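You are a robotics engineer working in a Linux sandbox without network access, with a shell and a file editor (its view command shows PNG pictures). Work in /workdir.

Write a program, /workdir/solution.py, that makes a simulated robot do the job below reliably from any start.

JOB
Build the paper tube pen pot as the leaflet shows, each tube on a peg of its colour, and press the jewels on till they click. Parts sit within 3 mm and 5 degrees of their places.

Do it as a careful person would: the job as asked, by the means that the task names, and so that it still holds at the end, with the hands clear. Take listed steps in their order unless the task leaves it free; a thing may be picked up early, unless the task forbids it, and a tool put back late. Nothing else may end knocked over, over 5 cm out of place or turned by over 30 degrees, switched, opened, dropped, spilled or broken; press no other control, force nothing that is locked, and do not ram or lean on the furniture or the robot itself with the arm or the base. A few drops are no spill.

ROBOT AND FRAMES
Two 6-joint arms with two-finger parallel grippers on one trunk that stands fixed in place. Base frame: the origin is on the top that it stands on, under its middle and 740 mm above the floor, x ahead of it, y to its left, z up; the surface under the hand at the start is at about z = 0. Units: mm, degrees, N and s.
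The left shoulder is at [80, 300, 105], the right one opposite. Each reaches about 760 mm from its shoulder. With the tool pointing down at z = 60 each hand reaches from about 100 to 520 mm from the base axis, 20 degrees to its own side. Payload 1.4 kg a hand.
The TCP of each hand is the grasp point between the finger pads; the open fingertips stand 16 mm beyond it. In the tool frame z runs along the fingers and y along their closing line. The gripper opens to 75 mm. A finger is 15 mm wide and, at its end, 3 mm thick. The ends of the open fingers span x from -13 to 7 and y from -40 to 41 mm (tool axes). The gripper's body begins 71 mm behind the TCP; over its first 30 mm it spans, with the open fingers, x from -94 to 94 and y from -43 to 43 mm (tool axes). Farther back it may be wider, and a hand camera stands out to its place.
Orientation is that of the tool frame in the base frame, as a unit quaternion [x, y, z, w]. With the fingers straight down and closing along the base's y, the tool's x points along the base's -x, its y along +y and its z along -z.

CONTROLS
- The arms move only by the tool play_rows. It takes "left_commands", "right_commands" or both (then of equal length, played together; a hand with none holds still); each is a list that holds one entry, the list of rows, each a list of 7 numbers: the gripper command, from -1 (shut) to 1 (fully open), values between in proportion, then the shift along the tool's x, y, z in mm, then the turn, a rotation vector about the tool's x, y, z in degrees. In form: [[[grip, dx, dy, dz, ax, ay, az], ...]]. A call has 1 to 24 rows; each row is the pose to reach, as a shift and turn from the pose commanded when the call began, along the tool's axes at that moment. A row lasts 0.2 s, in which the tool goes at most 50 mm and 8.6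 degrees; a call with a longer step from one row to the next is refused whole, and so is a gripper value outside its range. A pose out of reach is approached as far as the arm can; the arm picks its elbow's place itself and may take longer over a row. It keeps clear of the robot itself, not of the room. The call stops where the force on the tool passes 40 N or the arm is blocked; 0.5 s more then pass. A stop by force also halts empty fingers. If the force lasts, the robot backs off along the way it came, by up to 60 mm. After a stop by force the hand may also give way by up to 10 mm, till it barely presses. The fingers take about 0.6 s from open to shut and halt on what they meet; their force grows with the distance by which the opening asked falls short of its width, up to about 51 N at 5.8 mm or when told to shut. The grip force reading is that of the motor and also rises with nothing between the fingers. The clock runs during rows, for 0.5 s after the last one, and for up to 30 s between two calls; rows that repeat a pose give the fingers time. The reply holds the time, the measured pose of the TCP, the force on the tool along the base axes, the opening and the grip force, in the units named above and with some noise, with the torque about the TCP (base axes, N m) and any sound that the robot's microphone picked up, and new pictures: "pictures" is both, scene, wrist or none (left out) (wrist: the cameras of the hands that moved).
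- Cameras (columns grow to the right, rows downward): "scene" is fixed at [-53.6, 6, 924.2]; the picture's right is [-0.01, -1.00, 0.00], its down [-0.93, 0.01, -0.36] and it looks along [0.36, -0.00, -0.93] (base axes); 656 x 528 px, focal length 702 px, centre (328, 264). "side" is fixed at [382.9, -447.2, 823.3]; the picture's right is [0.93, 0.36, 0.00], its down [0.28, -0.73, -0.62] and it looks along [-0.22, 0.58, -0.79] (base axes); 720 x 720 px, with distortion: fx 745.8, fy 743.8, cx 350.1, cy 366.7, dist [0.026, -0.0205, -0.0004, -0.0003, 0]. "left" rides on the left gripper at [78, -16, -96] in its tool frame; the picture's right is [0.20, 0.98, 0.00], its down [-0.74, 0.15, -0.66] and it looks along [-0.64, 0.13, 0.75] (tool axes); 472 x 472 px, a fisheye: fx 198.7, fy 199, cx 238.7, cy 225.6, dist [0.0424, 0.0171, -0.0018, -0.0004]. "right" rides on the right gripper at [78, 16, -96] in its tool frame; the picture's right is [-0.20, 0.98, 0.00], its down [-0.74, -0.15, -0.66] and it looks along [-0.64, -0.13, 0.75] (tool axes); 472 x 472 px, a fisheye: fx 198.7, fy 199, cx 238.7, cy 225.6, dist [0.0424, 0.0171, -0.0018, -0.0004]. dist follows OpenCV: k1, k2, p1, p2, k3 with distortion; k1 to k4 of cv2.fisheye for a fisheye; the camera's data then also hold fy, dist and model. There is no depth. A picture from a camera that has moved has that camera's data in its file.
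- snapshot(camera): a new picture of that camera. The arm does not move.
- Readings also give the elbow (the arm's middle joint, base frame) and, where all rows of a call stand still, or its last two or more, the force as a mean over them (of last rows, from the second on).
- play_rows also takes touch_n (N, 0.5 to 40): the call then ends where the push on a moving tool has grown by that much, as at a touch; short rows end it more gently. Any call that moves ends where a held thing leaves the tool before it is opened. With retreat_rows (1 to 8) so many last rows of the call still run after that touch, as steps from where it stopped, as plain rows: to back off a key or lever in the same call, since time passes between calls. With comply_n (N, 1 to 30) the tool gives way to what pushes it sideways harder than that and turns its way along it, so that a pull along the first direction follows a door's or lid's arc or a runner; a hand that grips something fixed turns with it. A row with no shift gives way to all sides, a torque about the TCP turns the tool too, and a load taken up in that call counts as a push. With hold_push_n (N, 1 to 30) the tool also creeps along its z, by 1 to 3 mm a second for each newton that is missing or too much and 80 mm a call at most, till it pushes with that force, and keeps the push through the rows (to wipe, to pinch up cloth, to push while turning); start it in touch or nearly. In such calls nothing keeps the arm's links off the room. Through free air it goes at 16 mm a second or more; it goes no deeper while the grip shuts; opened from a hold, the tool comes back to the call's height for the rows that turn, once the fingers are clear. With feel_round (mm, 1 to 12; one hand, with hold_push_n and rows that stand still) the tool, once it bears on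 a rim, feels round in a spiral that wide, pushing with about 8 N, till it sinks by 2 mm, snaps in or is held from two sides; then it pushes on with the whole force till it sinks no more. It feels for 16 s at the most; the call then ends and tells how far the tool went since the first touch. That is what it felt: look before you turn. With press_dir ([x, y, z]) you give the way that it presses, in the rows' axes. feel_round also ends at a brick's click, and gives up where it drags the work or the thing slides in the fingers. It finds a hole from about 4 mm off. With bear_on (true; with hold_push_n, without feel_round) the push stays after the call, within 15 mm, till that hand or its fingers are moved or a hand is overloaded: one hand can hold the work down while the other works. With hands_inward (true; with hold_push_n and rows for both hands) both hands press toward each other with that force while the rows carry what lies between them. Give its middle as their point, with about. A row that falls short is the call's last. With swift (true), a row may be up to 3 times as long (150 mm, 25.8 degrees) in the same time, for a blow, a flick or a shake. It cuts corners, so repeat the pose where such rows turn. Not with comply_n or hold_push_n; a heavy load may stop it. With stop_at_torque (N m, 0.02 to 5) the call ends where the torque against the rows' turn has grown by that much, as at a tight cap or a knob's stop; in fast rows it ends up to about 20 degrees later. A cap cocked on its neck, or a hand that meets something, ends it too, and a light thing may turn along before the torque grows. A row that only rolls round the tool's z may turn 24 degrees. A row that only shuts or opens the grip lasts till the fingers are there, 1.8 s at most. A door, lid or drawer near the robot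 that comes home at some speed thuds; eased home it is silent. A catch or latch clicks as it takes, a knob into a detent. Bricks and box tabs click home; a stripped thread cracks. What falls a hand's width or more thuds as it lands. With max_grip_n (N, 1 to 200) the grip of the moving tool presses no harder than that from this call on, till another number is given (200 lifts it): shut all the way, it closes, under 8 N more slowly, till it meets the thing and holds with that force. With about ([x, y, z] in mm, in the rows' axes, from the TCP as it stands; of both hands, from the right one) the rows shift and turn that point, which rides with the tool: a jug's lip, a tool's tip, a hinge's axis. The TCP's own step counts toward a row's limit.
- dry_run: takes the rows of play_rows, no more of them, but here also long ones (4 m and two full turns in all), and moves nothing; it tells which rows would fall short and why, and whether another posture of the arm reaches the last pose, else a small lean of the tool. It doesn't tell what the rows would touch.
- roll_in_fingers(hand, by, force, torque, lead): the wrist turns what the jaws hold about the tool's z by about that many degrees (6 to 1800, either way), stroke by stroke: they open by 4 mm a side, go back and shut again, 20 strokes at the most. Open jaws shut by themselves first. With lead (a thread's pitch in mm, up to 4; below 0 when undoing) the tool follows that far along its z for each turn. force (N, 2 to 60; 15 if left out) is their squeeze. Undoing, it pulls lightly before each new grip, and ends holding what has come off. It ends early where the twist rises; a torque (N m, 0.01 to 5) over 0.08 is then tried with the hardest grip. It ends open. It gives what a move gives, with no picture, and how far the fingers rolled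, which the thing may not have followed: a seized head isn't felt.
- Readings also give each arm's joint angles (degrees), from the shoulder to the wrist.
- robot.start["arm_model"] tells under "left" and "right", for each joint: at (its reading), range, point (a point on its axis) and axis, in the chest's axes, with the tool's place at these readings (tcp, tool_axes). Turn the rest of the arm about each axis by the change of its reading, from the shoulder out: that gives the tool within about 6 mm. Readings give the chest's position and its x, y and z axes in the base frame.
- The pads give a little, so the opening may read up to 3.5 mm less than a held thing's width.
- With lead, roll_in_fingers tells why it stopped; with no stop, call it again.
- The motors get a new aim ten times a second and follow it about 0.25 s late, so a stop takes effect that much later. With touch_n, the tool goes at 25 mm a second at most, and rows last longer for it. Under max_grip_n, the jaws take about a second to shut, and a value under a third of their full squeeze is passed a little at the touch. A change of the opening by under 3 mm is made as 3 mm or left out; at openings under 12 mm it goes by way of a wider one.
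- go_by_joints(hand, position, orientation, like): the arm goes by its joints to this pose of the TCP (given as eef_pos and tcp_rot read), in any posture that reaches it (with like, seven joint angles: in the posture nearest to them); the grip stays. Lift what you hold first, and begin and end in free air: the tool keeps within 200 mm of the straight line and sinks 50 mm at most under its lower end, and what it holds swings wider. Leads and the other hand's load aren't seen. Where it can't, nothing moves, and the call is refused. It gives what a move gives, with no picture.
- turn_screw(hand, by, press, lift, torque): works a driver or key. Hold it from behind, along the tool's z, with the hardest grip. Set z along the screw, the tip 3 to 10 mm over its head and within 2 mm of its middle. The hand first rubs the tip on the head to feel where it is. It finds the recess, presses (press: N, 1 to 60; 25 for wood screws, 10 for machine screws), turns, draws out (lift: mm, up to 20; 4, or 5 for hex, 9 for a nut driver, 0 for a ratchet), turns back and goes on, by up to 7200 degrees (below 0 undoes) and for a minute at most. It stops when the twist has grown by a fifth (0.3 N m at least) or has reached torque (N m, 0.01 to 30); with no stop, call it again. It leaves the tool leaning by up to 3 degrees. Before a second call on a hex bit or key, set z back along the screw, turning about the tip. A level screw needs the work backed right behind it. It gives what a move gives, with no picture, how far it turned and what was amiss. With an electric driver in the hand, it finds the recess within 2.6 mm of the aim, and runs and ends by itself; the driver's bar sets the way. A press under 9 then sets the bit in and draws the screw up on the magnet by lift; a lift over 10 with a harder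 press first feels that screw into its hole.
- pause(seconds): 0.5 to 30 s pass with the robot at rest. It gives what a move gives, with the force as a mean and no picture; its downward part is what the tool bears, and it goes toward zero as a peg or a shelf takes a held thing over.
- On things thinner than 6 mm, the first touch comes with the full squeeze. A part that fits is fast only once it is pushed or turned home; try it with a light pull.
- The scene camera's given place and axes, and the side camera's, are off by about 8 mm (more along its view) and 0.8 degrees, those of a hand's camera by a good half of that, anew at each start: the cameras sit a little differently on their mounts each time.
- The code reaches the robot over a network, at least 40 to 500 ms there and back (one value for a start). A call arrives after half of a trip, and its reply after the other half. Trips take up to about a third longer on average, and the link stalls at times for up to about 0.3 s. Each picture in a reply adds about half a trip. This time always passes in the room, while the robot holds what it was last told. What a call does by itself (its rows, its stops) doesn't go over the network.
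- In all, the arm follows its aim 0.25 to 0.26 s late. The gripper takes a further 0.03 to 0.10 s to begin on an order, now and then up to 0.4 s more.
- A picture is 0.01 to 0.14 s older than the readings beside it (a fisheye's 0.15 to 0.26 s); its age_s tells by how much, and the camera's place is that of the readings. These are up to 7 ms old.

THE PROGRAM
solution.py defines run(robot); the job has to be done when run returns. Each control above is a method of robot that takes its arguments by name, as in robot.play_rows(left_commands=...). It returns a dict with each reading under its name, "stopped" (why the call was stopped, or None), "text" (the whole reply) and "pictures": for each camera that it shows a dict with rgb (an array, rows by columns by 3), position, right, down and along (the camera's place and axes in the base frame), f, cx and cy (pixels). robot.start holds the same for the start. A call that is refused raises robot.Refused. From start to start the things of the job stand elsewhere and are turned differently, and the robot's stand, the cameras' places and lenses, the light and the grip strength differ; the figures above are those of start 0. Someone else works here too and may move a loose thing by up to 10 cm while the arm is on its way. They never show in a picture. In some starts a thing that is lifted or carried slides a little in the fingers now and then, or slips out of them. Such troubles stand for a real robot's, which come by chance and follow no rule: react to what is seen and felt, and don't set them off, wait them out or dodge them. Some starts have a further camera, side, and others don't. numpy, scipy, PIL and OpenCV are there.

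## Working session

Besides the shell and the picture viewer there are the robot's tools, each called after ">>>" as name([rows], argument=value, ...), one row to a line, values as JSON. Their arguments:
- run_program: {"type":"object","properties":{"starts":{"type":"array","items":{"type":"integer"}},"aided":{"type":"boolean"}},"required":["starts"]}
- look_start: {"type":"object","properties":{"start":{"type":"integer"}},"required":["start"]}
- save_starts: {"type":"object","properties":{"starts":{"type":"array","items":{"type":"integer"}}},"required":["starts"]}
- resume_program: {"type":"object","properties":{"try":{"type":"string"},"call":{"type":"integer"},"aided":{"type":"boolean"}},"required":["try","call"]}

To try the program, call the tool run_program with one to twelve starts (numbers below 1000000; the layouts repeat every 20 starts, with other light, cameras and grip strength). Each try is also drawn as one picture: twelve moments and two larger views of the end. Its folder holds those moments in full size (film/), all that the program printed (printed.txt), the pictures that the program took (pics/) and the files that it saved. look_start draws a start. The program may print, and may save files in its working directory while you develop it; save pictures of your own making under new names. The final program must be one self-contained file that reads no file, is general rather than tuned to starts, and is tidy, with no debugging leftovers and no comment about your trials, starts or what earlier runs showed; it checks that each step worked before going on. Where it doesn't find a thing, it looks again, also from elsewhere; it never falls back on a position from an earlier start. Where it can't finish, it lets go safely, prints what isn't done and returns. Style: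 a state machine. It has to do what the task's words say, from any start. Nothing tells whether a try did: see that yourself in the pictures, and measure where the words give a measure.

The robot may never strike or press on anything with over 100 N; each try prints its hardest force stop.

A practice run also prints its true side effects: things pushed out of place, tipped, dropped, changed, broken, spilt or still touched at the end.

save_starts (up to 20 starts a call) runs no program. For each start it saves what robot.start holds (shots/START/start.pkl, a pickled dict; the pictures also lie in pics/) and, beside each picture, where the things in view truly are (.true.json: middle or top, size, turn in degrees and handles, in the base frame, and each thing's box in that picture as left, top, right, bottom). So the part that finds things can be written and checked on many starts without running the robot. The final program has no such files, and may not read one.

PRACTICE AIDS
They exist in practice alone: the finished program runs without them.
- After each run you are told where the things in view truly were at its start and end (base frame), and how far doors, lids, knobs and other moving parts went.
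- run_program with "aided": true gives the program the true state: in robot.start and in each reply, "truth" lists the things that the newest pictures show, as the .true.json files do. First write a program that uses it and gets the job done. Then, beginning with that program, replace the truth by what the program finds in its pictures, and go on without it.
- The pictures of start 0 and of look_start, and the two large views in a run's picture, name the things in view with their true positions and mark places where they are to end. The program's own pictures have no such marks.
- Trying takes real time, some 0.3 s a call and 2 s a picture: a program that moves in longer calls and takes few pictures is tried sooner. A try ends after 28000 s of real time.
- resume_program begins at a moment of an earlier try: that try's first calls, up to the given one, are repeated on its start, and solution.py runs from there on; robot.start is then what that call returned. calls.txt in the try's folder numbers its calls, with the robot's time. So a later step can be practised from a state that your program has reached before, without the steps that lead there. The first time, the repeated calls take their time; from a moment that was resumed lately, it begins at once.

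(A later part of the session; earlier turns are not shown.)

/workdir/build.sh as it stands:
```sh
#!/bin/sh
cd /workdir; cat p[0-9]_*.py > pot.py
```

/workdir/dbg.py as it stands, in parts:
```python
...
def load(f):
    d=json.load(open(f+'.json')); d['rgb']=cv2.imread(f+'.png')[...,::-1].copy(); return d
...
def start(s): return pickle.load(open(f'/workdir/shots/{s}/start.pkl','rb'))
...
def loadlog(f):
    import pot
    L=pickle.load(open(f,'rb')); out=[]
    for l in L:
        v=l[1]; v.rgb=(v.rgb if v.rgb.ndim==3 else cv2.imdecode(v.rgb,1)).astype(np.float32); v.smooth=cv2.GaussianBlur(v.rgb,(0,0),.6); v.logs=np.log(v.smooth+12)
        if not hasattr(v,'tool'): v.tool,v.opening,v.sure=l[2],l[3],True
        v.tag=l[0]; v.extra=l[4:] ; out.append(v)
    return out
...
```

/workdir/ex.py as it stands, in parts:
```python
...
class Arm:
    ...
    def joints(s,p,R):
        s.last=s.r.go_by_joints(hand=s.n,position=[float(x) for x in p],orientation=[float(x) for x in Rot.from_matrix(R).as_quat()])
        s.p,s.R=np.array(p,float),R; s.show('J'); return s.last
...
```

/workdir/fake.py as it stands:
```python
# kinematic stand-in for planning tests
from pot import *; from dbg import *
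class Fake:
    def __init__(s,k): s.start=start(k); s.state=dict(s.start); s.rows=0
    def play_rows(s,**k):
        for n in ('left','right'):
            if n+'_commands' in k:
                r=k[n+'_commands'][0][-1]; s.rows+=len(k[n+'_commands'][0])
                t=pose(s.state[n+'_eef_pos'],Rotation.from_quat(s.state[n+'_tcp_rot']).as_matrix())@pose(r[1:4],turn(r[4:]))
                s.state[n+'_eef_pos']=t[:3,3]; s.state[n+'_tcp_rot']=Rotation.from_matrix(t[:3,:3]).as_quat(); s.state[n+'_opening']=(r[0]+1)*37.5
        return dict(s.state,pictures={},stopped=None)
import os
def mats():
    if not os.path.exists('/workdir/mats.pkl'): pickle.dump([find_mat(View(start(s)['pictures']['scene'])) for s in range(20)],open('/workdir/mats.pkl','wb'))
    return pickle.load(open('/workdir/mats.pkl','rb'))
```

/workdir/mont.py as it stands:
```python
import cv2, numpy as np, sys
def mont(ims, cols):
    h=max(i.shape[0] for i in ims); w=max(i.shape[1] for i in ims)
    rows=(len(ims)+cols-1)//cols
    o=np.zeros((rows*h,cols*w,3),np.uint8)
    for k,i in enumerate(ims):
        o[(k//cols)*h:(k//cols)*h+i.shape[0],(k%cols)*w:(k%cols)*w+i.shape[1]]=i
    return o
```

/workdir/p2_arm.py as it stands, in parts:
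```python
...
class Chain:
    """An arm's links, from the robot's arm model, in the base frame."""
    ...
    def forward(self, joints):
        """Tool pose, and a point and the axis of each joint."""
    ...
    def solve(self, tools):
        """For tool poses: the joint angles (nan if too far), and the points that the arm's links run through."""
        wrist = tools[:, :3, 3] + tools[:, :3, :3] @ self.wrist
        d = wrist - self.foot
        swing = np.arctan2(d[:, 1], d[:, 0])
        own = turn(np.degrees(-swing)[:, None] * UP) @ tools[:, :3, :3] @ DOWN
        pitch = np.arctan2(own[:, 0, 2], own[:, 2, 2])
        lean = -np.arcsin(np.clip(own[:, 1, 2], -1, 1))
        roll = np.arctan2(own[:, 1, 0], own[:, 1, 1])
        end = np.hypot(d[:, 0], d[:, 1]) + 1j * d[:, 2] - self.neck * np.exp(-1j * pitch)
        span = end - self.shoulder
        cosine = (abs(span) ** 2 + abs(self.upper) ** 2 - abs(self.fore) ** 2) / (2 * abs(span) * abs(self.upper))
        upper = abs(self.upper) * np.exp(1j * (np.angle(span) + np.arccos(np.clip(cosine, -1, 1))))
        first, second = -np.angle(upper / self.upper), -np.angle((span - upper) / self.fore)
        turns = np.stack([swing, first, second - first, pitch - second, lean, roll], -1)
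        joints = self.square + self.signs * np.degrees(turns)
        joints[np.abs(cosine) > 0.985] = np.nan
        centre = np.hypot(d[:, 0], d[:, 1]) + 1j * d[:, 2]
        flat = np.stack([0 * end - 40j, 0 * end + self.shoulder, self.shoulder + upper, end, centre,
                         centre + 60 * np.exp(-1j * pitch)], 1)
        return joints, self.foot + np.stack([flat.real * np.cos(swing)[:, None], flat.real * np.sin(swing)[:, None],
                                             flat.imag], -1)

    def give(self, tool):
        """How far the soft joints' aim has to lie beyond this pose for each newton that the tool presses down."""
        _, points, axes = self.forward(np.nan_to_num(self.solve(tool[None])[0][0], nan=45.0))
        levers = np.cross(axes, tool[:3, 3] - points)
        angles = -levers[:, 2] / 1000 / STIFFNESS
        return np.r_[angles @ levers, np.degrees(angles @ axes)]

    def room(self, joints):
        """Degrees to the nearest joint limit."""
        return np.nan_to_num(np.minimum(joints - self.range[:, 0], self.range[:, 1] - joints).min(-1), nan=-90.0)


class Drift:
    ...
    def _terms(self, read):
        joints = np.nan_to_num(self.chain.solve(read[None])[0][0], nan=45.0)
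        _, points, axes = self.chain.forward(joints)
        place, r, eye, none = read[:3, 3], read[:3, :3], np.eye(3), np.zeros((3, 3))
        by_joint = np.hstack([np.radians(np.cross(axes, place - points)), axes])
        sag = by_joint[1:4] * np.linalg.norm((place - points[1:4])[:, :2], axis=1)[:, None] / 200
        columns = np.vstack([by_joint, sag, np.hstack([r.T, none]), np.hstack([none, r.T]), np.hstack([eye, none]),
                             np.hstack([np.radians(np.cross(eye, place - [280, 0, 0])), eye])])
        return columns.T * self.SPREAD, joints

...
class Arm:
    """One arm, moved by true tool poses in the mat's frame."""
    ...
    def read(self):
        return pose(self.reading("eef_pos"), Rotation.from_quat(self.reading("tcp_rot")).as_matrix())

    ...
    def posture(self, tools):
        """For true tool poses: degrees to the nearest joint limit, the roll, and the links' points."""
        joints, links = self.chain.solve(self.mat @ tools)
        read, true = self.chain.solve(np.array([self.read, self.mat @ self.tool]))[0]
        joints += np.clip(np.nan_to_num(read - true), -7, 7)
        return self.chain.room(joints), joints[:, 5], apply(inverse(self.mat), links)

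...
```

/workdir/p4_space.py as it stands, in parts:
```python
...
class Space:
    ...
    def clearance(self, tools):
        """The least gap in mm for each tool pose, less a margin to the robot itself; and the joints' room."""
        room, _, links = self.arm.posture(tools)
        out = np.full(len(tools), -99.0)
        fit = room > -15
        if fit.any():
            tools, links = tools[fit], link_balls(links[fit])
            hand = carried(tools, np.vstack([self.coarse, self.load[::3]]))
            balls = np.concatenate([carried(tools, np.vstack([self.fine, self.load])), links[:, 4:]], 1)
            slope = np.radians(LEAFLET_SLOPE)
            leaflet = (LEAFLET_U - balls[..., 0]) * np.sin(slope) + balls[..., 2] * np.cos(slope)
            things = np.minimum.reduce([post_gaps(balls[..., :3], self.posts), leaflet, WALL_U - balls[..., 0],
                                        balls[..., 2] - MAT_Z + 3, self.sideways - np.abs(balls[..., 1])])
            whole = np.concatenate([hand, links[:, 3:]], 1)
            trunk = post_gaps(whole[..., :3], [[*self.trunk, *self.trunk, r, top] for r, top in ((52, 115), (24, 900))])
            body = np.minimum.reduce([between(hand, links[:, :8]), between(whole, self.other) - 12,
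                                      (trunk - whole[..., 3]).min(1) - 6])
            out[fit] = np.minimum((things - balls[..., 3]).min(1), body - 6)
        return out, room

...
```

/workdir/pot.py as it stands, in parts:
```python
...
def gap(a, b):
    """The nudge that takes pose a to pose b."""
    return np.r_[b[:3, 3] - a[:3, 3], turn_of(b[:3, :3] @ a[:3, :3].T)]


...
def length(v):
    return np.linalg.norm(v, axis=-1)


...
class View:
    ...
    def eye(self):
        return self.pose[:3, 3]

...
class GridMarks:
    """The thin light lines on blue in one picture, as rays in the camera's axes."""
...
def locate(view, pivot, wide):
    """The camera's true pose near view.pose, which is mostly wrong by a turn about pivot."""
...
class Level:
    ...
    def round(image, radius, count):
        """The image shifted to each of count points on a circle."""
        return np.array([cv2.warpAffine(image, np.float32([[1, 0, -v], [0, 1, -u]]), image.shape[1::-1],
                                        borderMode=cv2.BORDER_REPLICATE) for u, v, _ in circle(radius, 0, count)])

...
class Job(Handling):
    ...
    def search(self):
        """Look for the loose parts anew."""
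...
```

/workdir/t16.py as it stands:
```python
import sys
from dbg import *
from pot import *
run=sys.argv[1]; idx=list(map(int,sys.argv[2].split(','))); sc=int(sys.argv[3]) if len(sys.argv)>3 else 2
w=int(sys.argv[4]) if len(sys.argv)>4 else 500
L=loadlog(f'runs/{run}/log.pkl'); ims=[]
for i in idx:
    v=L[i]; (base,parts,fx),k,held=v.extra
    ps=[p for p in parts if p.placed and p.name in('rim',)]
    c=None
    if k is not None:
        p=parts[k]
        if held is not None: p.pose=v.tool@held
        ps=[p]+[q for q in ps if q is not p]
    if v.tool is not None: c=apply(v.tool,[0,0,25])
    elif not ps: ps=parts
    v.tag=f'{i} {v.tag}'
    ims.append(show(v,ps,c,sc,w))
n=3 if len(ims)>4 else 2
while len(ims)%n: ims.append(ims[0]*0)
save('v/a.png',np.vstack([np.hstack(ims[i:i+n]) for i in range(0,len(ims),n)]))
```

>>> run_program(starts=[65,73,72,60])

```text
start 65: the program ran to its end; ended at 681 s after 312 calls; force stops 0; side effects: none; picture: runs/018_start65/film.png
truly, at the start (base frame, mm): gold paper tube middle [254.0, 215.0, 53.0], turned -90.0 degrees; black paper tube middle [199.0, 162.0, 53.0], turned -90.0 degrees; purple paper tube middle [199.0, -121.0, 53.0], turned -90.0 degrees; purple paper tube middle [254.0, 268.0, 53.0], turned -90.0 degrees; black paper tube middle [254.0, -121.0, 53.0], turned -90.0 degrees; gold paper tube middle [199.0, 268.0, 53.0], turned -90.0 degrees; gold paper tube middle [199.0, -68.0, 53.0], turned -90.0 degrees; black paper tube middle [199.0, -174.0, 53.0], turned -90.0 degrees; purple paper tube middle [254.0, -174.0, 53.0], turned -90.0 degrees; purple paper tube middle [199.0, 215.0, 53.0], turned -90.0 degrees; black paper tube middle [254.0, 162.0, 53.0], turned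 -90.0 degrees; gold paper tube middle [254.0, -68.0, 53.0], turned -90.0 degrees; glitter rim middle [369.0, 197.0, 20.0], turned -90.0 degrees; pot divider middle [359.0, 47.0, 68.0], turned -90.0 degrees; red jewel middle [292.0, 202.0, 16.0], turned -140.0 degrees; red jewel middle [362.0, 120.0, 16.0], turned -178.0 degrees
truly, at the end (base frame, mm): gold paper tube middle [248.0, 8.0, 67.0], turned -134.0 degrees; black paper tube middle [208.0, 18.0, 67.0], turned -59.0 degrees; purple paper tube middle [198.0, 58.0, 67.0], turned -135.0 degrees; purple paper tube middle [198.0, 36.0, 67.0], turned 180.0 degrees; black paper tube middle [209.0, 76.0, 67.0], turned -60.0 degrees; gold paper tube middle [248.0, 86.0, 67.0], turned -150.0 degrees; gold paper tube middle [227.0, 86.0, 67.0], turned -120.0 degrees; black paper tube middle [266.0, 75.0, 67.0], turned -1.0 degrees; purple paper tube middle [276.0, 37.0, 67.0], turned -47.0 degrees; purple paper tube middle [276.0, 57.0, 67.0], turned -76.0 degrees; black paper tube middle [266.0, 18.0, 67.0], turned -106.0 degrees; gold paper tube middle [226.0, 8.0, 67.0], turned -105.0 degrees; glitter rim middle [238.0, 46.0, 115.0], turned -90.0 degrees; pot divider middle [237.0, 47.0, 82.0], turned -90.0 degrees; red jewel middle [265.0, 19.0, 130.0], turned -140.0 degrees; red jewel middle [210.0, 74.0, 130.0], turned -179.0 degrees
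The pen pot is built.

start 73: the program ran to its end; ended at 786 s after 349 calls; force stops 0; side effects: none; picture: runs/018_start73/film.png
truly, at the start (base frame, mm): gold paper tube middle [304.0, 315.0, 53.0], turned -90.0 degrees; black paper tube middle [249.0, 262.0, 53.0], turned -90.0 degrees; purple paper tube middle [249.0, -21.0, 53.0], turned -90.0 degrees; purple paper tube middle [304.0, 368.0, 53.0], turned -90.0 degrees; black paper tube middle [304.0, -21.0, 53.0], turned -90.0 degrees; gold paper tube middle [249.0, 368.0, 53.0], turned -90.0 degrees; gold paper tube middle [249.0, 32.0, 53.0], turned -90.0 degrees; black paper tube middle [249.0, -74.0, 53.0], turned -90.0 degrees; purple paper tube middle [304.0, -74.0, 53.0], turned -90.0 degrees; purple paper tube middle [249.0, 315.0, 53.0], turned -90.0 degrees; black paper tube middle [304.0, 262.0, 53.0], turned -90.0 degrees; gold paper tube middle [304.0, 32.0, 53.0], turned -90.0 degrees; glitter rim middle [420.0, 330.0, 20.0], turned -141.0 degrees; pot divider middle [409.0, 147.0, 68.0], turned -90.0 degrees; red jewel middle [505.0, -13.0, 16.0], turned 0.0 degrees; red jewel middle [497.0, 215.0, 16.0], turned -26.0 degrees
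truly, at the end (base frame, mm): gold paper tube middle [277.0, 186.0, 67.0], turned -127.0 degrees; black paper tube middle [316.0, 119.0, 67.0], turned -30.0 degrees; purple paper tube middle [248.0, 137.0, 67.0], turned -91.0 degrees; purple paper tube middle [326.0, 157.0, 67.0], turned -158.0 degrees; black paper tube middle [259.0, 119.0, 67.0], turned -75.0 degrees; gold paper tube middle [297.0, 186.0, 67.0], turned -121.0 degrees; gold paper tube middle [298.0, 108.0, 67.0], turned -15.0 degrees; black paper tube middle [258.0, 176.0, 67.0], turned -31.0 degrees; purple paper tube middle [326.0, 136.0, 67.0], turned -120.0 degrees; purple paper tube middle [248.0, 157.0, 67.0], turned 165.0 degrees; black paper tube middle [316.0, 176.0, 67.0], turned -106.0 degrees; gold paper tube middle [276.0, 108.0, 67.0], turned -89.0 degrees; glitter rim middle [288.0, 148.0, 115.0], turned 179.0 degrees; pot divider middle [287.0, 147.0, 82.0], turned -90.0 degrees; red jewel middle [260.0, 121.0, 130.0], turned 17.0 degrees; red jewel middle [261.0, 177.0, 130.0], turned 5.0 degrees
The pen pot is built.

start 72: the program ran to its end; ended at 833 s after 315 calls; force stops 0; side effects: none; picture: runs/018_start72/film.png
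truly, at the start (base frame, mm): gold paper tube middle [304.0, 165.0, 53.0], turned -90.0 degrees; black paper tube middle [249.0, 112.0, 53.0], turned -90.0 degrees; purple paper tube middle [249.0, -171.0, 53.0], turned -90.0 degrees; purple paper tube middle [304.0, 218.0, 53.0], turned -90.0 degrees; black paper tube middle [304.0, -171.0, 53.0], turned -90.0 degrees; gold paper tube middle [249.0, 218.0, 53.0], turned -90.0 degrees; gold paper tube middle [249.0, -118.0, 53.0], turned -90.0 degrees; black paper tube middle [249.0, -224.0, 53.0], turned -90.0 degrees; purple paper tube middle [304.0, -224.0, 53.0], turned -90.0 degrees; purple paper tube middle [249.0, 165.0, 53.0], turned -90.0 degrees; black paper tube middle [304.0, 112.0, 53.0], turned -90.0 degrees; gold paper tube middle [304.0, -118.0, 53.0], turned -90.0 degrees; glitter rim middle [416.0, 175.0, 20.0], turned 41.0 degrees; pot divider middle [409.0, -3.0, 68.0], turned -90.0 degrees; red jewel middle [453.0, -175.0, 16.0], turned 6.0 degrees; red jewel middle [373.0, -25.0, 16.0], turned -12.0 degrees
truly, at the end (base frame, mm): gold paper tube middle [277.0, -42.0, 67.0], turned -135.0 degrees; black paper tube middle [258.0, -32.0, 67.0], turned -180.0 degrees; purple paper tube middle [248.0, 8.0, 67.0], turned -30.0 degrees; purple paper tube middle [326.0, 7.0, 67.0], turned -59.0 degrees; black paper tube middle [316.0, -31.0, 67.0], turned -90.0 degrees; gold paper tube middle [297.0, 36.0, 67.0], turned -120.0 degrees; gold paper tube middle [277.0, 36.0, 67.0], turned -104.0 degrees; black paper tube middle [316.0, 26.0, 67.0], turned -90.0 degrees; purple paper tube middle [327.0, -14.0, 67.0], turned -30.0 degrees; purple paper tube middle [248.0, -13.0, 67.0], turned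 -45.0 degrees; black paper tube middle [259.0, 26.0, 67.0], turned -120.0 degrees; gold paper tube middle [298.0, -42.0, 67.0], turned -90.0 degrees; glitter rim middle [288.0, -2.0, 115.0], turned 1.0 degrees; pot divider middle [287.0, -2.0, 82.0], turned -90.0 degrees; red jewel middle [316.0, -29.0, 130.0], turned 7.0 degrees; red jewel middle [315.0, 26.0, 130.0], turned 21.0 degrees
The pen pot is built.

start 60: the program ran to its end; ended at 616 s after 283 calls; force stops 0; side effects: none; picture: runs/018_start60/film.png
truly, at the start (base frame, mm): gold paper tube middle [254.0, 215.0, 53.0], turned -90.0 degrees; black paper tube middle [199.0, 162.0, 53.0], turned -90.0 degrees; purple paper tube middle [199.0, -121.0, 53.0], turned -90.0 degrees; purple paper tube middle [254.0, 268.0, 53.0], turned -90.0 degrees; black paper tube middle [254.0, -121.0, 53.0], turned -90.0 degrees; gold paper tube middle [199.0, 268.0, 53.0], turned -90.0 degrees; gold paper tube middle [199.0, -68.0, 53.0], turned -90.0 degrees; black paper tube middle [199.0, -174.0, 53.0], turned -90.0 degrees; purple paper tube middle [254.0, -174.0, 53.0], turned -90.0 degrees; purple paper tube middle [199.0, 215.0, 53.0], turned -90.0 degrees; black paper tube middle [254.0, 162.0, 53.0], turned -90.0 degrees; gold paper tube middle [254.0, -68.0, 53.0], turned -90.0 degrees; glitter rim middle [393.0, 200.0, 20.0], turned -102.0 degrees; pot divider middle [359.0, 47.0, 68.0], turned -90.0 degrees; red jewel middle [406.0, 107.0, 16.0], turned -178.0 degrees; red jewel middle [452.0, -35.0, 16.0], turned 99.0 degrees
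truly, at the end (base frame, mm): gold paper tube middle [227.0, 86.0, 67.0], turned -120.0 degrees; black paper tube middle [209.0, 76.0, 67.0], turned -13.0 degrees; purple paper tube middle [198.0, 36.0, 67.0], turned -45.0 degrees; purple paper tube middle [276.0, 57.0, 67.0], turned -146.0 degrees; black paper tube middle [209.0, 18.0, 67.0], turned -76.0 degrees; gold paper tube middle [247.0, 86.0, 67.0], turned -121.0 degrees; gold paper tube middle [227.0, 8.0, 67.0], turned -30.0 degrees; black paper tube middle [265.0, 18.0, 67.0], turned -30.0 degrees; purple paper tube middle [198.0, 58.0, 67.0], turned -135.0 degrees; purple paper tube middle [276.0, 37.0, 67.0], turned -179.0 degrees; black paper tube middle [266.0, 76.0, 67.0], turned -74.0 degrees; gold paper tube middle [248.0, 8.0, 67.0], turned -60.0 degrees; glitter rim middle [237.0, 47.0, 115.0], turned -179.0 degrees; pot divider middle [237.0, 47.0, 82.0], turned -90.0 degrees; red jewel middle [265.0, 19.0, 130.0], turned 167.0 degrees; red jewel middle [210.0, 19.0, 130.0], turned 129.0 degrees
The pen pot is built.
```

```bash
cd /workdir
for r in runs/018_*; do echo == $r; grep -E "TROUBLE|STATE|SLID|grid lost|search|cpu" $r/out.txt | cut -c1-170 | head -20; grep placed $r/out.txt | awk '{print $(NF-1)}' | tr '\n' ' '; echo; done; cat > summ.py <<'E'
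import sys,re,glob,numpy as np
for r in sys.argv[1:]:
    kind=None; g={}
    for l in open(r+'/out.txt'):
        m=re.search(r'CHOOSE \w+ \w* (\w+) at',l)
        if m: kind=m[1]
        m=re.search(r'gain=([-\d.]+).*off=\[\s*(\S+)\s+(\S+)\s+(\S+)\s*\]',l)
        if m: g.setdefault((kind,float(m[4].strip(']'))>60 or abs(float(m[2]))>20),[]).append(float(m[1]))
    print(r,{k:max(v) for k,v in g.items()})
E
python3 summ.py runs/018_*
```

```text
== runs/018_start60
616s #283 cpu 59
0.88 0.94 0.76 0.98 0.92 0.81 0.85 0.92 0.84 0.94 0.93 0.91 0.99 0.49 0.81 0.84 0.83 0.86 0.84 
== runs/018_start65
372s #164 TROUBLE in carry Trouble('the right arm was stopped on its way: the arm fell short') v155
373s #165 STATE recover -> carry
637s #290 STATE put_down -> choose
681s #312 cpu 67
0.84 0.9 0.88 0.89 0.79 0.96 0.86 0.89 0.78 0.85 0.95 0.88 0.87 0.96 0.92 0.93 0.88 0.82 0.89 0.83 
== runs/018_start72
550s #201    grid lost 189
550s #201 TROUBLE in approach Trouble("the jewel isn't where it was") v189
551s #202 STATE recover -> search
587s #213 search [('d', None), ('r', None), ('j', None), ('j', None), ('j', None), ('j', None)] 12 v198
774s #290 STATE put_down -> choose
833s #315 cpu 75
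0.95 0.9 0.84 0.93 0.84 0.86 0.86 0.95 0.89 0.91 0.87 0.93 0.98 0.83 0.87 0.9 0.85 0.92 0.88 
== runs/018_start73
616s #279 TROUBLE in carry Trouble('the left arm was stopped on its way: stopped in row 6 (left hand): the held thing left the tool; the commanded pose is now the measure
619s #281 STATE recover -> search
648s #291 search [('d', None), ('r', None), ('j', None), ('j', None), ('j', None), ('j', None)] 12 v265
742s #328 STATE put_down -> choose
786s #349 cpu 76
0.87 0.94 0.98 0.98 0.82 0.78 0.83 0.94 0.92 0.9 0.97 0.92 0.98 0.82 0.89 0.87 0.91 0.87 0.8 
runs/018_start60 {('tube', True): 0.01, ('tube', False): 0.02, ('rim', True): 0.05, ('rim', False): 0.01, ('divider', False): 0.04, ('divider', True): 0.0, ('jewel', True): 0.04, ('jewel', False): 0.06}
runs/018_start65 {('tube', True): 0.02, ('tube', False): 0.12, ('rim', True): 0.01, ('rim', False): 0.0, ('divider', False): 0.11, ('divider', True): 0.0, ('jewel', True): 0.0, ('jewel', False): 0.02}
runs/018_start72 {('tube', True): 0.01, ('tube', False): 0.01, ('rim', True): 0.03, ('rim', False): 0.02, ('divider', False): 0.01, ('divider', True): 0.0, ('jewel', True): 0.01, ('jewel', False): 0.05}
runs/018_start73 {('tube', True): 0.01, ('tube', False): 0.13, ('rim', True): 0.0, ('rim', False): 0.0, ('divider', False): 0.02, ('divider', True): 0.01, ('jewel', True): 0.03, ('jewel', False): 0.07}
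```

View /workdir/runs/018_start73/film.png

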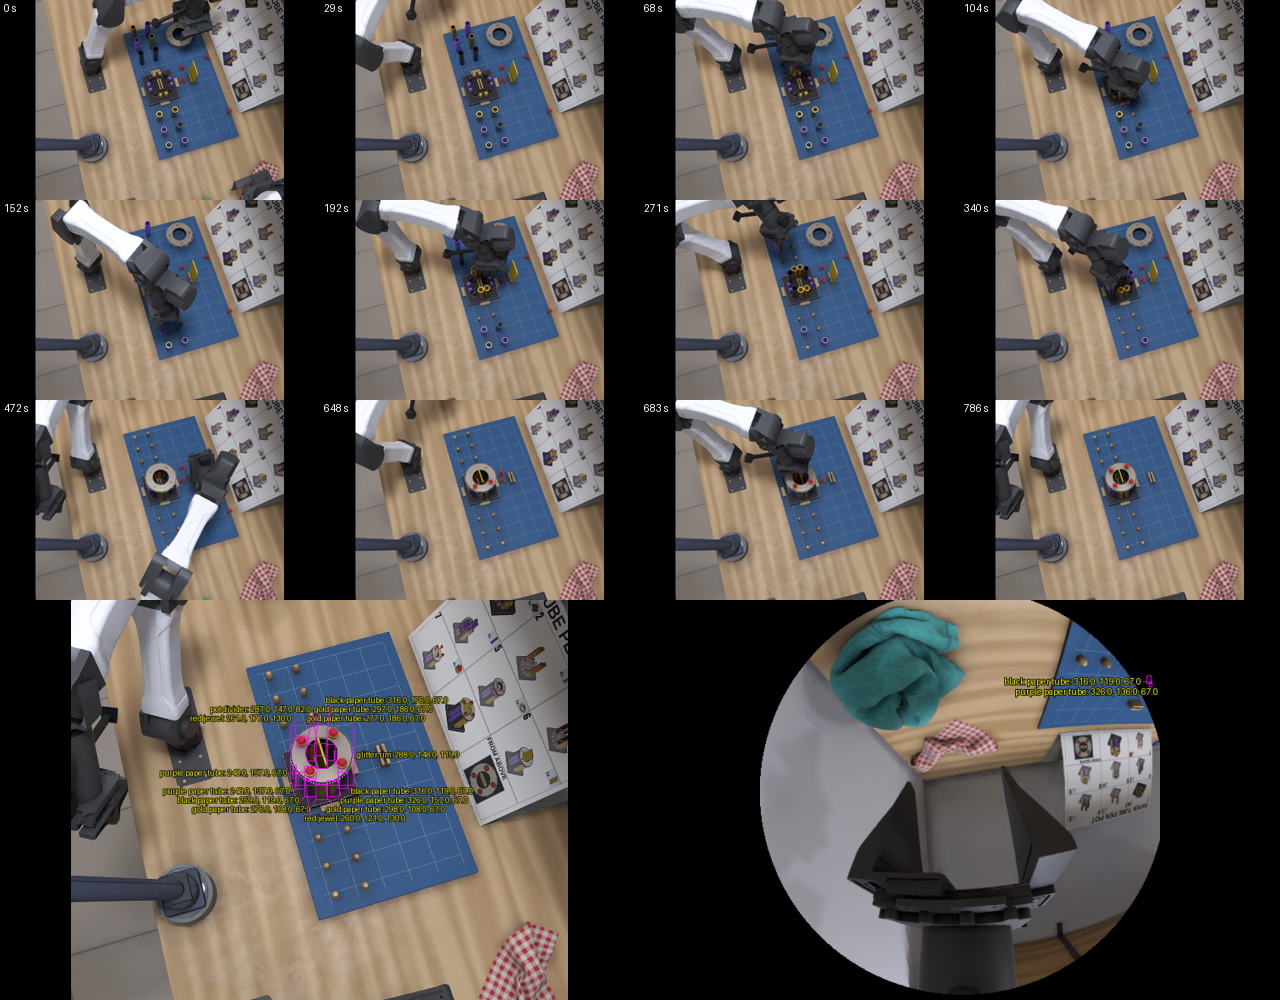

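```bash
cd /workdir && grep -B7 -A12 "TROUBLE" runs/018_start73/out.txt | cut -c1-260; echo; grep -B5 -A5 "TROUBLE" runs/018_start65/out.txt | cut -c1-220; echo;  grep -B4 -A5 "TROUBLE" runs/018_start72/out.txt | cut -c1-220; python3 t16.py 018_start73 264,265,266,267,268,269 1 472
```

```text
593s #267       rim [-0.3 -1.6  0.6 -0.1  0.  -0.1] off [-1.   0.7 -0.1]
594s #268     watch v248 d=[ 0.  0.  0. -0. -0. -0.] gain=0.03 op=16.8 off=[-0.9  0.4 -0.2] tilt=0.2 F=[0.1, -0.5, 0.5]
594s #268       rim [-0.  -0.6  0.6 -0.1  0.   0.2] off [-1.   0.8 -0.1]
598s #270   placed v249 [-0.1  0.2 -1.  -0.   0.   0. ] 0.91 True
598s #270 CHOOSE left  jewel at [208.3  68. ] cost 2.9 rel -4 pitch 22
614s #278     watch v257 d=[ 0.  0.  0.  0. -0.  0.] gain=0.00 op=16.8 off=[ -1.3   0.2 130.4] tilt=0.4 F=[-0.5, -0.3, 0.0]
616s #279    TEXT ['heard: thud', 'stopped in row 6 (left hand): the held thing left the tool; the commanded pose is now the measured one'] [1.1, 0.0, 0.9]
616s #279 TROUBLE in carry Trouble('the left arm was stopped on its way: stopped in row 6 (left hand): the held thing left the tool; the commanded pose is now the measured one') v257
619s #281 STATE recover -> search
648s #291 search [('d', None), ('r', None), ('j', None), ('j', None), ('j', None), ('j', None)] 12 v265
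648s #291 CHOOSE left  jewel at [93.1 31.3] cost 4.1 rel -55 pitch 22
672s #300     watch v273 d=[-0.  0.  0.  0.  0.  0.] gain=0.00 op=16.6 off=[ -1.   -1.5 130.6] tilt=0.2 F=[0.1, 0.2, 0.3]
676s #301     watch v274 d=[ 0. -0.  0.  0. -0.  0.] gain=0.00 op=16.6 off=[ 2.4  0.4 28.8] tilt=0.0 F=[0.5, 0.0, 0.3]
676s #301   carry seat 1 turn 45.0
678s #302     watch v275 d=[ 0. -0.  0. -0.  0. -0.] gain=0.00 op=16.6 off=[-1.4 -0.3 15.2] tilt=0.2 F=[-0.2, 0.1, 1.3]
678s #302       rim [ 0.1 -1.1 -0.1 -0.1  0.   0.5] off [-1.2  0.7 15.9]
679s #303     watch v276 d=[-0.  0.  0.  0.  0. -0.] gain=0.00 op=16.6 off=[-0.5  0.5  7.9] tilt=0.2 F=[-0.3, 0.1, 0.4]
679s #303       rim [-0.3 -0.6  0.3 -0.1  0.   0.5] off [-0.1  0.   7.5]
681s #304    TEXT ["stopped in row 5 (left hand): the force on the tool changed by as much as was asked; the commanded pose now lies on the row's line, as far along as th"] [-0.4, 0.6, -0.3]
681s #304     watch v277 d=[-0. -0.  0. -0. -0.  0.] gain=0.00 op=16.6 off=[ 1.1 -0.7  1.4] tilt=0.3 F=[-0.4, 0.6, -0.3]

353s #154     watch v147 d=[ 0.1  0.1 -0.2  0.   0.1 -0. ] gain=0.00 op=18.1 off=[ 0.6 -0.5 18.7] tilt=0.2 F=[-0.5, 0.9, 0.1]
357s #156   placed v148 [ 0.2 -0.3  1.3  0.2 -0.1 -0. ] 0.95 True
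357s #156 CHOOSE right purple tube at [-39.6 168.3] cost 2.2 rel -0 pitch 38
371s #163     watch v155 d=[-0.  0.  0. -0. -0.  0.] gain=0.00 op=18.6 off=[ -0.4  -1.7 102.6] tilt=0.4 F=[-0.3, -2.6, -0.7]
372s #164    TEXT ["right hand out of reach, approached as far as the arm can: row 1 (row 1: the arm can't take that pose from this posture; short by 8.0 mm and 0.0 degre"] [0.7, -1.0, -0.4]
372s #164 TROUBLE in carry Trouble('the right arm was stopped on its way: the arm fell short') v155
373s #165    TEXT ["right hand out of reach, approached as far as the arm can: row 1 (row 1: the arm can't take that pose from this posture; short by 19.0 mm and 1.0 degr"] [-0.3, 0.0, 0.7]
373s #165     watch v156 d=[ 0.6 -0.  -0.3  0.2  0.5 -0.1] gain=0.00 op=18.6 off=[ -1.7 182.1 104. ] tilt=0.6 F=[-0.3, 0.0, 0.7]
373s #165 STATE recover -> carry
376s #166     watch v157 d=[ 0.1 -0.3  0.4 -0.1 -0.2  0. ] gain=0.00 op=18.6 off=[ 6.8  1.1 98.7] tilt=0.5 F=[1.4, 0.3, 0.6]
376s #166   carry seat 0 turn 15.0

542s #199   placed v187 [-0.1 -1.5 -1.8 -0.  -0.1 -0.3] 0.83 True
546s #200   placed v188 [-0.1 -1.3 -0.  -0.2 -0.2 -0.2] 0.87 True
546s #200 CHOOSE left  jewel at [186.4 -22.1] cost 3.9 rel -7 pitch 30
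550s #201    grid lost 189
550s #201 TROUBLE in approach Trouble("the jewel isn't where it was") v189
551s #202 STATE recover -> search
587s #213 search [('d', None), ('r', None), ('j', None), ('j', None), ('j', None), ('j', None)] 12 v198
587s #213 CHOOSE right  jewel at [ 164.3 -172.2] cost 2.4 rel -2 pitch 14
604s #218     watch v203 d=[ 0. -0.  0.  0. -0. -0.] gain=0.00 op=16.8 off=[ -0.7  -0.2 127.6] tilt=0.2 F=[-0.6, -0.4, -1.3]
608s #219     watch v204 d=[-0.  0. -0. -0. -0. -0.] gain=0.00 op=16.8 off=[ 0.9  1.3 29. ] tilt=0.2 F=[0.4, 1.7, 1.7]
```

View /workdir/v/a.png

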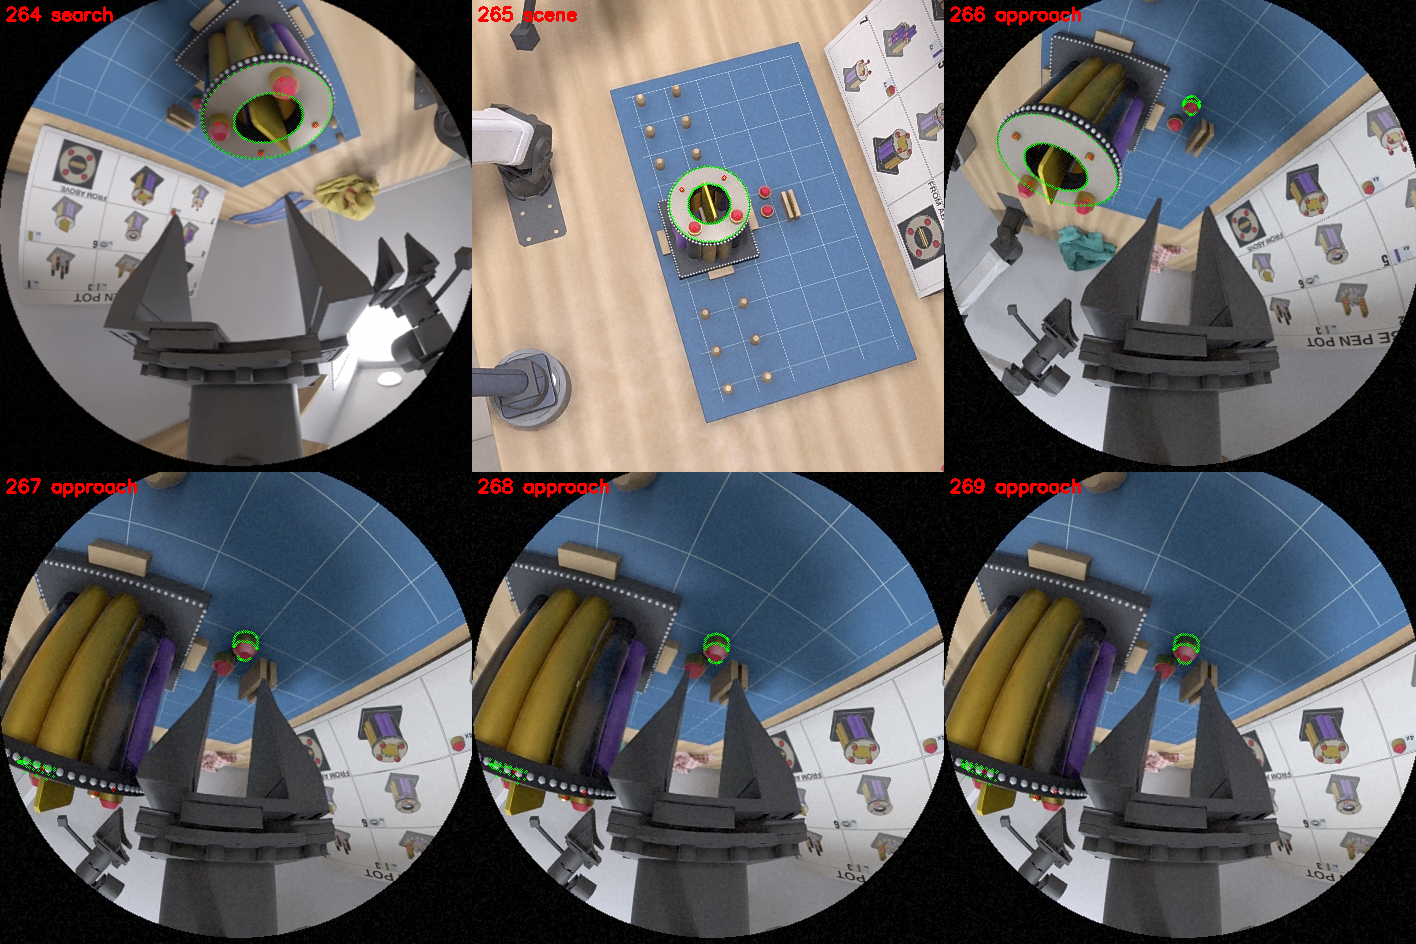

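```bash
cd /workdir && python3 - <<'E'
import pickle,numpy as np
np.set_printoptions(precision=1,suppress=True,linewidth=200)
M=pickle.load(open('runs/018_start65/moves.pkl','rb'))
for n,st,a,k,r in M:
    if 162<=n<=166:
        print(n,st,len(k[a+'_commands'][0]),np.array(k[a+'_commands'][0])[[0,-1]].round(1).tolist(),r[a+'_eef_pos'],r[a+'_joint angles'],r['stopped'])
        print('   ',[l for l in r['text'].split('\n') if 'reach' in l])
E
python3 t16.py 018_start72 186,188,189,190 2 700
```

```text
162 grasp 3 [[-1.0, 0.0, 0.0, 0.0, 0.0, 0.0, 0.0], [-1.0, 0.0, 0.0, 0.0, 0.0, 0.0, 0.0]] [203.6, 200.5, 94.0] [73.2, 33.8, 0.0, 72.0, 39.3, 88.0, 1.9] None
    []
163 grasp 7 [[-1.0, -11.1, 0.8, -16.5, 0.0, 0.0, -0.0], [-1.0, -56.3, 3.3, -84.0, 0.1, 0.0, -0.1]] [204.9, 197.9, 195.7] [72.9, 39.8, 0.0, 38.2, 66.9, 87.8, 1.7] None
    []
164 carry 11 [[-1.0, -17.3, 3.8, -14.3, -1.5, -0.1, 0.4], [-1.0, 136.9, -43.4, -111.1, -9.4, 0.5, -11.6]] [204.2, 201.5, 210.7] [72.9, 48.7, 0.0, 17.7, 78.3, 87.1, 1.6] None
    ["right hand out of reach, approached as far as the arm can: row 1 (row 1: the arm can't take that pose from this posture; short by 8.0 mm and 0.0 degrees)"]
165 recover 2 [[-1.0, -15.3, 3.5, -12.0, -1.3, -0.0, 0.3], [-1.0, -15.3, 3.5, -12.0, -1.3, -0.0, 0.3]] [204.2, 201.7, 211.3] [72.8, 49.1, 0.0, 16.9, 78.7, 86.8, 1.7] None
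    ["right hand out of reach, approached as far as the arm can: row 1 (row 1: the arm can't take that pose from this posture; short by 19.0 mm and 1.0 degrees)"]
166 carry 9 [[-1.0, 13.6, -22.5, -9.2, -1.2, 0.2, -1.9], [-1.0, 103.4, -124.3, -76.9, -9.1, 0.3, -11.4]] [285.0, 43.7, 205.9] [50.2, 15.5, 0.0, 71.7, 65.1, 66.1, -30.0] None
    []
```

View /workdir/v/a.png

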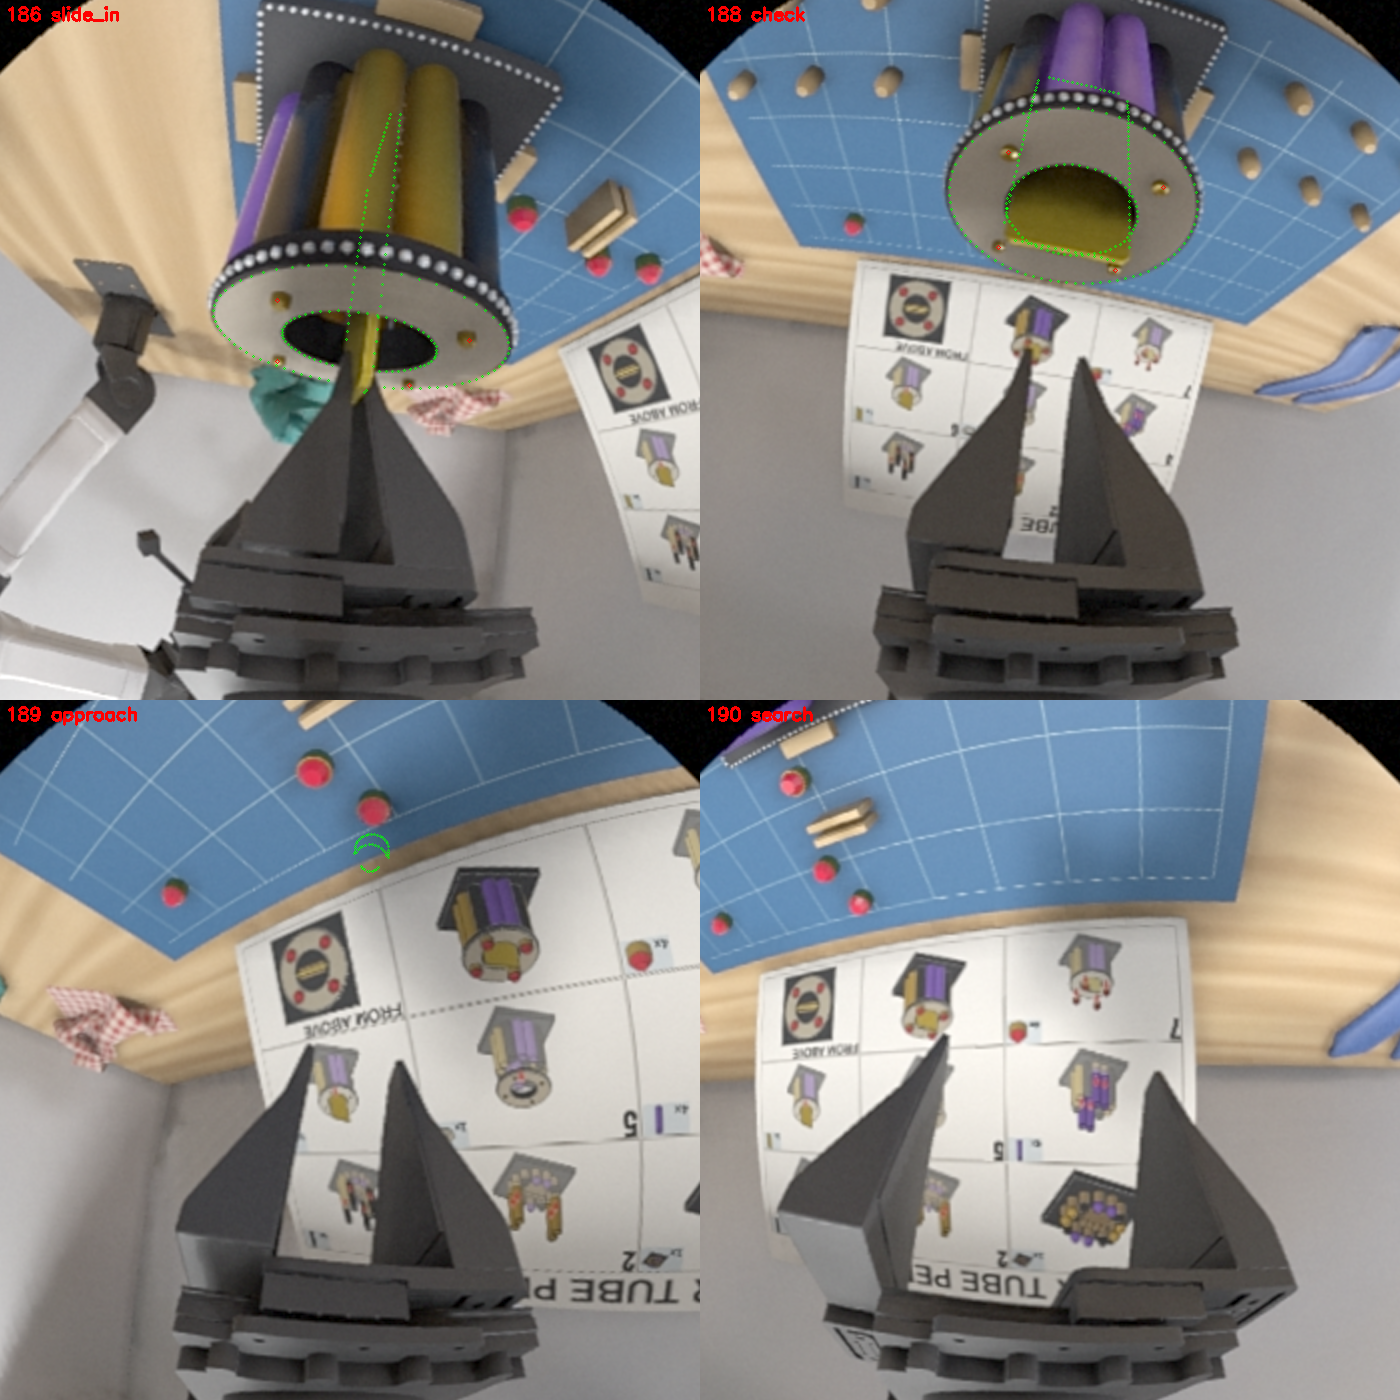

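```bash
cd /workdir && python3 - <<'E'
from dbg import *
from pot import *
np.set_printoptions(precision=1,suppress=True,linewidth=200)
L=loadlog('runs/018_start72/log.pkl'); v=L[189]
for wide in (False,True):
    f=locate(v,v.tool[:3,3],wide); print(wide,f and gap(v.pose,f[0]),f and np.sqrt(np.diag(f[1])))
g=GridMarks(v); print(g.count)
M=pickle.load(open('runs/018_start72/moves.pkl','rb'))
for n,st,a,k,r in M:
    if 200<=n<=202:
        R=np.array(k[a+'_commands'][0])
        print(n,st,a,len(R),R[-3:].round(1).tolist(),r[a+'_eef_pos'],r[a+'_joint angles'],r['stopped'],r[a+'_contact_force'],r['time_s'])
import glob,json
print([ (x,json.load(open(x)).get('age_s')) for x in sorted(glob.glob('runs/018_start72/pics/*.json'))[-3:]])
# history of left arm's gap between read and true
import io,ex3
for i in range(len(L)):
    w=L[i]
    if getattr(w,'arm','')=='left' and (i>180 or i<8) and i<215:
        print(i,w.tag,w.tool[:3,3],gap(w.read,w.tool),w.sure)
E
```

```text
False [ 3.3 -1.8 14.6 -2.  -2.8  0.4] [0.2 0.1 0.1 0.  0.1 0. ]
True [ 3.3 -1.8 14.6 -2.  -2.8  0.4] [0.2 0.1 0.1 0.  0.1 0. ]
1486
200 check left 16 [[-0.6, -10.6, 1.7, -13.5, -53.4, 0.4, -72.2], [-0.6, -10.6, 1.7, -13.5, -53.4, 0.4, -72.2], [-0.6, -10.6, 1.7, -13.5, -53.4, 0.4, -72.2]] [294.5, 4.3, 198.5] [58.9, 13.8, 0.0, 73.6, 74.6, 118.6, 55.3] None [-0.2, 1.5, -0.8] 546.0
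201 approach left 9 [[-0.2, -127.6, -26.2, 135.6, 23.9, 5.5, 37.4], [-0.2, -127.6, -26.2, 135.6, 23.9, 5.5, 37.4], [-0.2, -127.6, -26.2, 135.6, 23.9, 5.5, 37.4]] [475.3, -15.5, 152.6] [36.4, 53.8, 0.0, 20.0, 79.2, 86.0, -5.1] None [0.3, -0.8, -0.7] 549.8
202 recover left 2 [[-0.2, 0.0, 0.0, 0.0, -0.0, 0.0, 0.0], [-0.2, 0.0, 0.0, 0.0, -0.0, 0.0, 0.0]] [474.8, -15.9, 151.8] [36.4, 53.8, 0.0, 20.3, 79.1, 85.9, -5.1] None [1.5, -0.8, 0.4] 551.4
[('runs/018_start72/pics/360_right.json', 0.208), ('runs/018_start72/pics/362_right.json', 0.185), ('runs/018_start72/pics/363_right.json', 0.199)]
0 survey [137.9 138.3 204.7] [-302.2  119.9    4.3    5.4    8.2   17.9] True
1 survey [ -1.8 165.  205.1] [-441.9  146.6    4.7    3.    10.4   37.8] True
2 survey [ 15.6  25.7 202.4] [-424.5    7.3    2.     7.3    7.1   -1. ] True
3 survey [146.7  19.2 204.7] [-293.4    0.8    4.3   -0.5   -2.3   -1.6] True
4 survey [137.9 138.3 204.7] [-302.2  119.9    4.3    5.4    8.2   17.9] True
5 survey [ -1.8 165.  205.1] [-441.9  146.6    4.7    3.    10.4   37.8] True
6 survey [ 15.6  25.7 202.4] [-424.5    7.3    2.     7.3    7.1   -1. ] True
7 survey [146.7  19.2 204.7] [-293.4    0.8    4.3   -0.5   -2.3   -1.6] True
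181 slide_in [ -2.2   5.4 245.3] [-294.6   -1.6    3.    -1.5   -2.8   -1.6] True
182 slide_in [ -1.2   5.9 245.9] [-294.2   -1.3    2.8   -1.5   -2.8   -1.5] True
183 slide_in [ -2.2   6.  246.4] [-295.1   -1.8    2.4   -1.5   -2.7   -1.6] True
184 slide_in [ -1.2   6.9 176.9] [-293.    -0.     2.9   -1.5   -2.6   -1.6] True
185 slide_in [ -1.6   6.2 174.8] [-292.3    0.4    2.7   -1.5   -2.6   -1.3] True
186 slide_in [ -1.6   4.8 140.2] [-292.2   -0.3    3.2   -1.4   -2.6   -1.3] True
187 check [ -1.    4.9 184.8] [-293.    -0.     3.1   -1.6   -2.7   -1.5] True
188 check [ -3.3  -0.2 199.8] [-297.8   -4.5    1.3   -0.2   -1.    -1.5] True
189 approach [182.2 -16.  154.4] [-293.1   -0.5    1.8   -0.7   -2.2   -1.8] False
190 search [163.7 141.8 198.7] [-291.6  114.1    3.9    5.5    7.7   18.3] True
191 search [-10.  166.1 201.1] [-465.3  138.4    6.3    5.5    7.9   18.4] True
192 search [ -7.5   7.2 199.4] [-462.8  -20.5    4.6    8.4    5.5  -20.9] True
193 search [161.7  28.1 198.5] [-293.6    0.4    3.7   -0.5   -2.4   -1.7] True
```

```bash
cd /workdir && python3 - <<'E'
s=open('p2_arm.py').read()
s=s.replace("        joints[np.abs(cosine) > 0.985] = np.nan\n","")
s=s.replace("the joint angles (nan if too far), and","the joint angles (the elbow straight if too far), and")
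s=s.replace("np.nan_to_num(self.solve(tool[None])[0][0], nan=45.0)","self.solve(tool[None])[0][0]")
s=s.replace("np.nan_to_num(np.minimum(joints - self.range[:, 0], self.range[:, 1] - joints).min(-1), nan=-90.0)","np.minimum(joints - self.range[:, 0], self.range[:, 1] - joints).min(-1)")
s=s.replace("np.nan_to_num(self.chain.solve(read[None])[0][0], nan=45.0)","self.chain.solve(read[None])[0][0]")
s=s.replace("np.clip(np.nan_to_num(read - true), -7, 7)","np.clip(read - true, -7, 7)")
open('p2_arm.py','w').write(s)
s=open('p4_space.py').read()
s=s.replace("fit = room > -15","fit = room > -10")
open('p4_space.py','w').write(s)
E
./build.sh; python3 - <<'E'
from fake import *
np.set_printoptions(precision=1,suppress=True,linewidth=200)
st=start(12); R=Fake(12); a=Arm(R,'left',np.eye(4)); ch=a.chain
print(abs(ch.upper),abs(ch.fore))
for e in (10,14,17,20,26,30,35,40,50):
    t=ch.forward(np.array([36,54,e,79,86,-5.]))[0]; j,l=ch.solve(t[None]); print(e,j[0],length(l[0,3]-l[0,1]))
import glob
# IK of read poses against joint readings
for f in sorted(glob.glob('runs/018_*/moves.pkl')):
    s=int(f.split('start')[1].split('/')[0]); M=pickle.load(open(f,'rb')); o=[]
    for n,stt,nm,k,r in M:
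        c=Chain(start(s%20)['arm_model'][nm],np.array(r['chest position'])); jr=np.delete(r[nm+'_joint angles'],2)
        if jr[2]<45: o.append((jr[2],c.solve(rd(r,nm)[None])[0][0][2]))
    print(f,np.round(sorted(o)[:10],0).tolist())
E
```

```text
264.0503171713919 252.2730436745214
10 [36.  50.4 17.5 75.2 86.  -5. ] 516.0490127558634
14 [36. 54. 14. 79. 86. -5.] 516.3215011644737
17 [36. 54. 17. 79. 86. -5.] 516.1132518946199
20 [36. 54. 20. 79. 86. -5.] 515.5514684907297
26 [36. 54. 26. 79. 86. -5.] 513.3690842132858
30 [36. 54. 30. 79. 86. -5.] 511.13232111053117
35 [36. 54. 35. 79. 86. -5.] 507.461510987176
40 [36. 54. 40. 79. 86. -5.] 502.82525733326366
50 [36. 54. 50. 79. 86. -5.] 490.6936060624615
runs/018_start60/moves.pkl [[33.0, 34.0], [34.0, 34.0], [34.0, 35.0], [36.0, 36.0]]
runs/018_start65/moves.pkl [[17.0, 18.0], [18.0, 16.0], [18.0, 19.0], [38.0, 38.0], [40.0, 40.0], [41.0, 41.0], [44.0, 44.0], [44.0, 44.0], [45.0, 45.0]]
runs/018_start72/moves.pkl [[20.0, 20.0], [20.0, 21.0], [42.0, 42.0]]
runs/018_start73/moves.pkl [[38.0, 38.0], [39.0, 39.0], [45.0, 44.0]]
```

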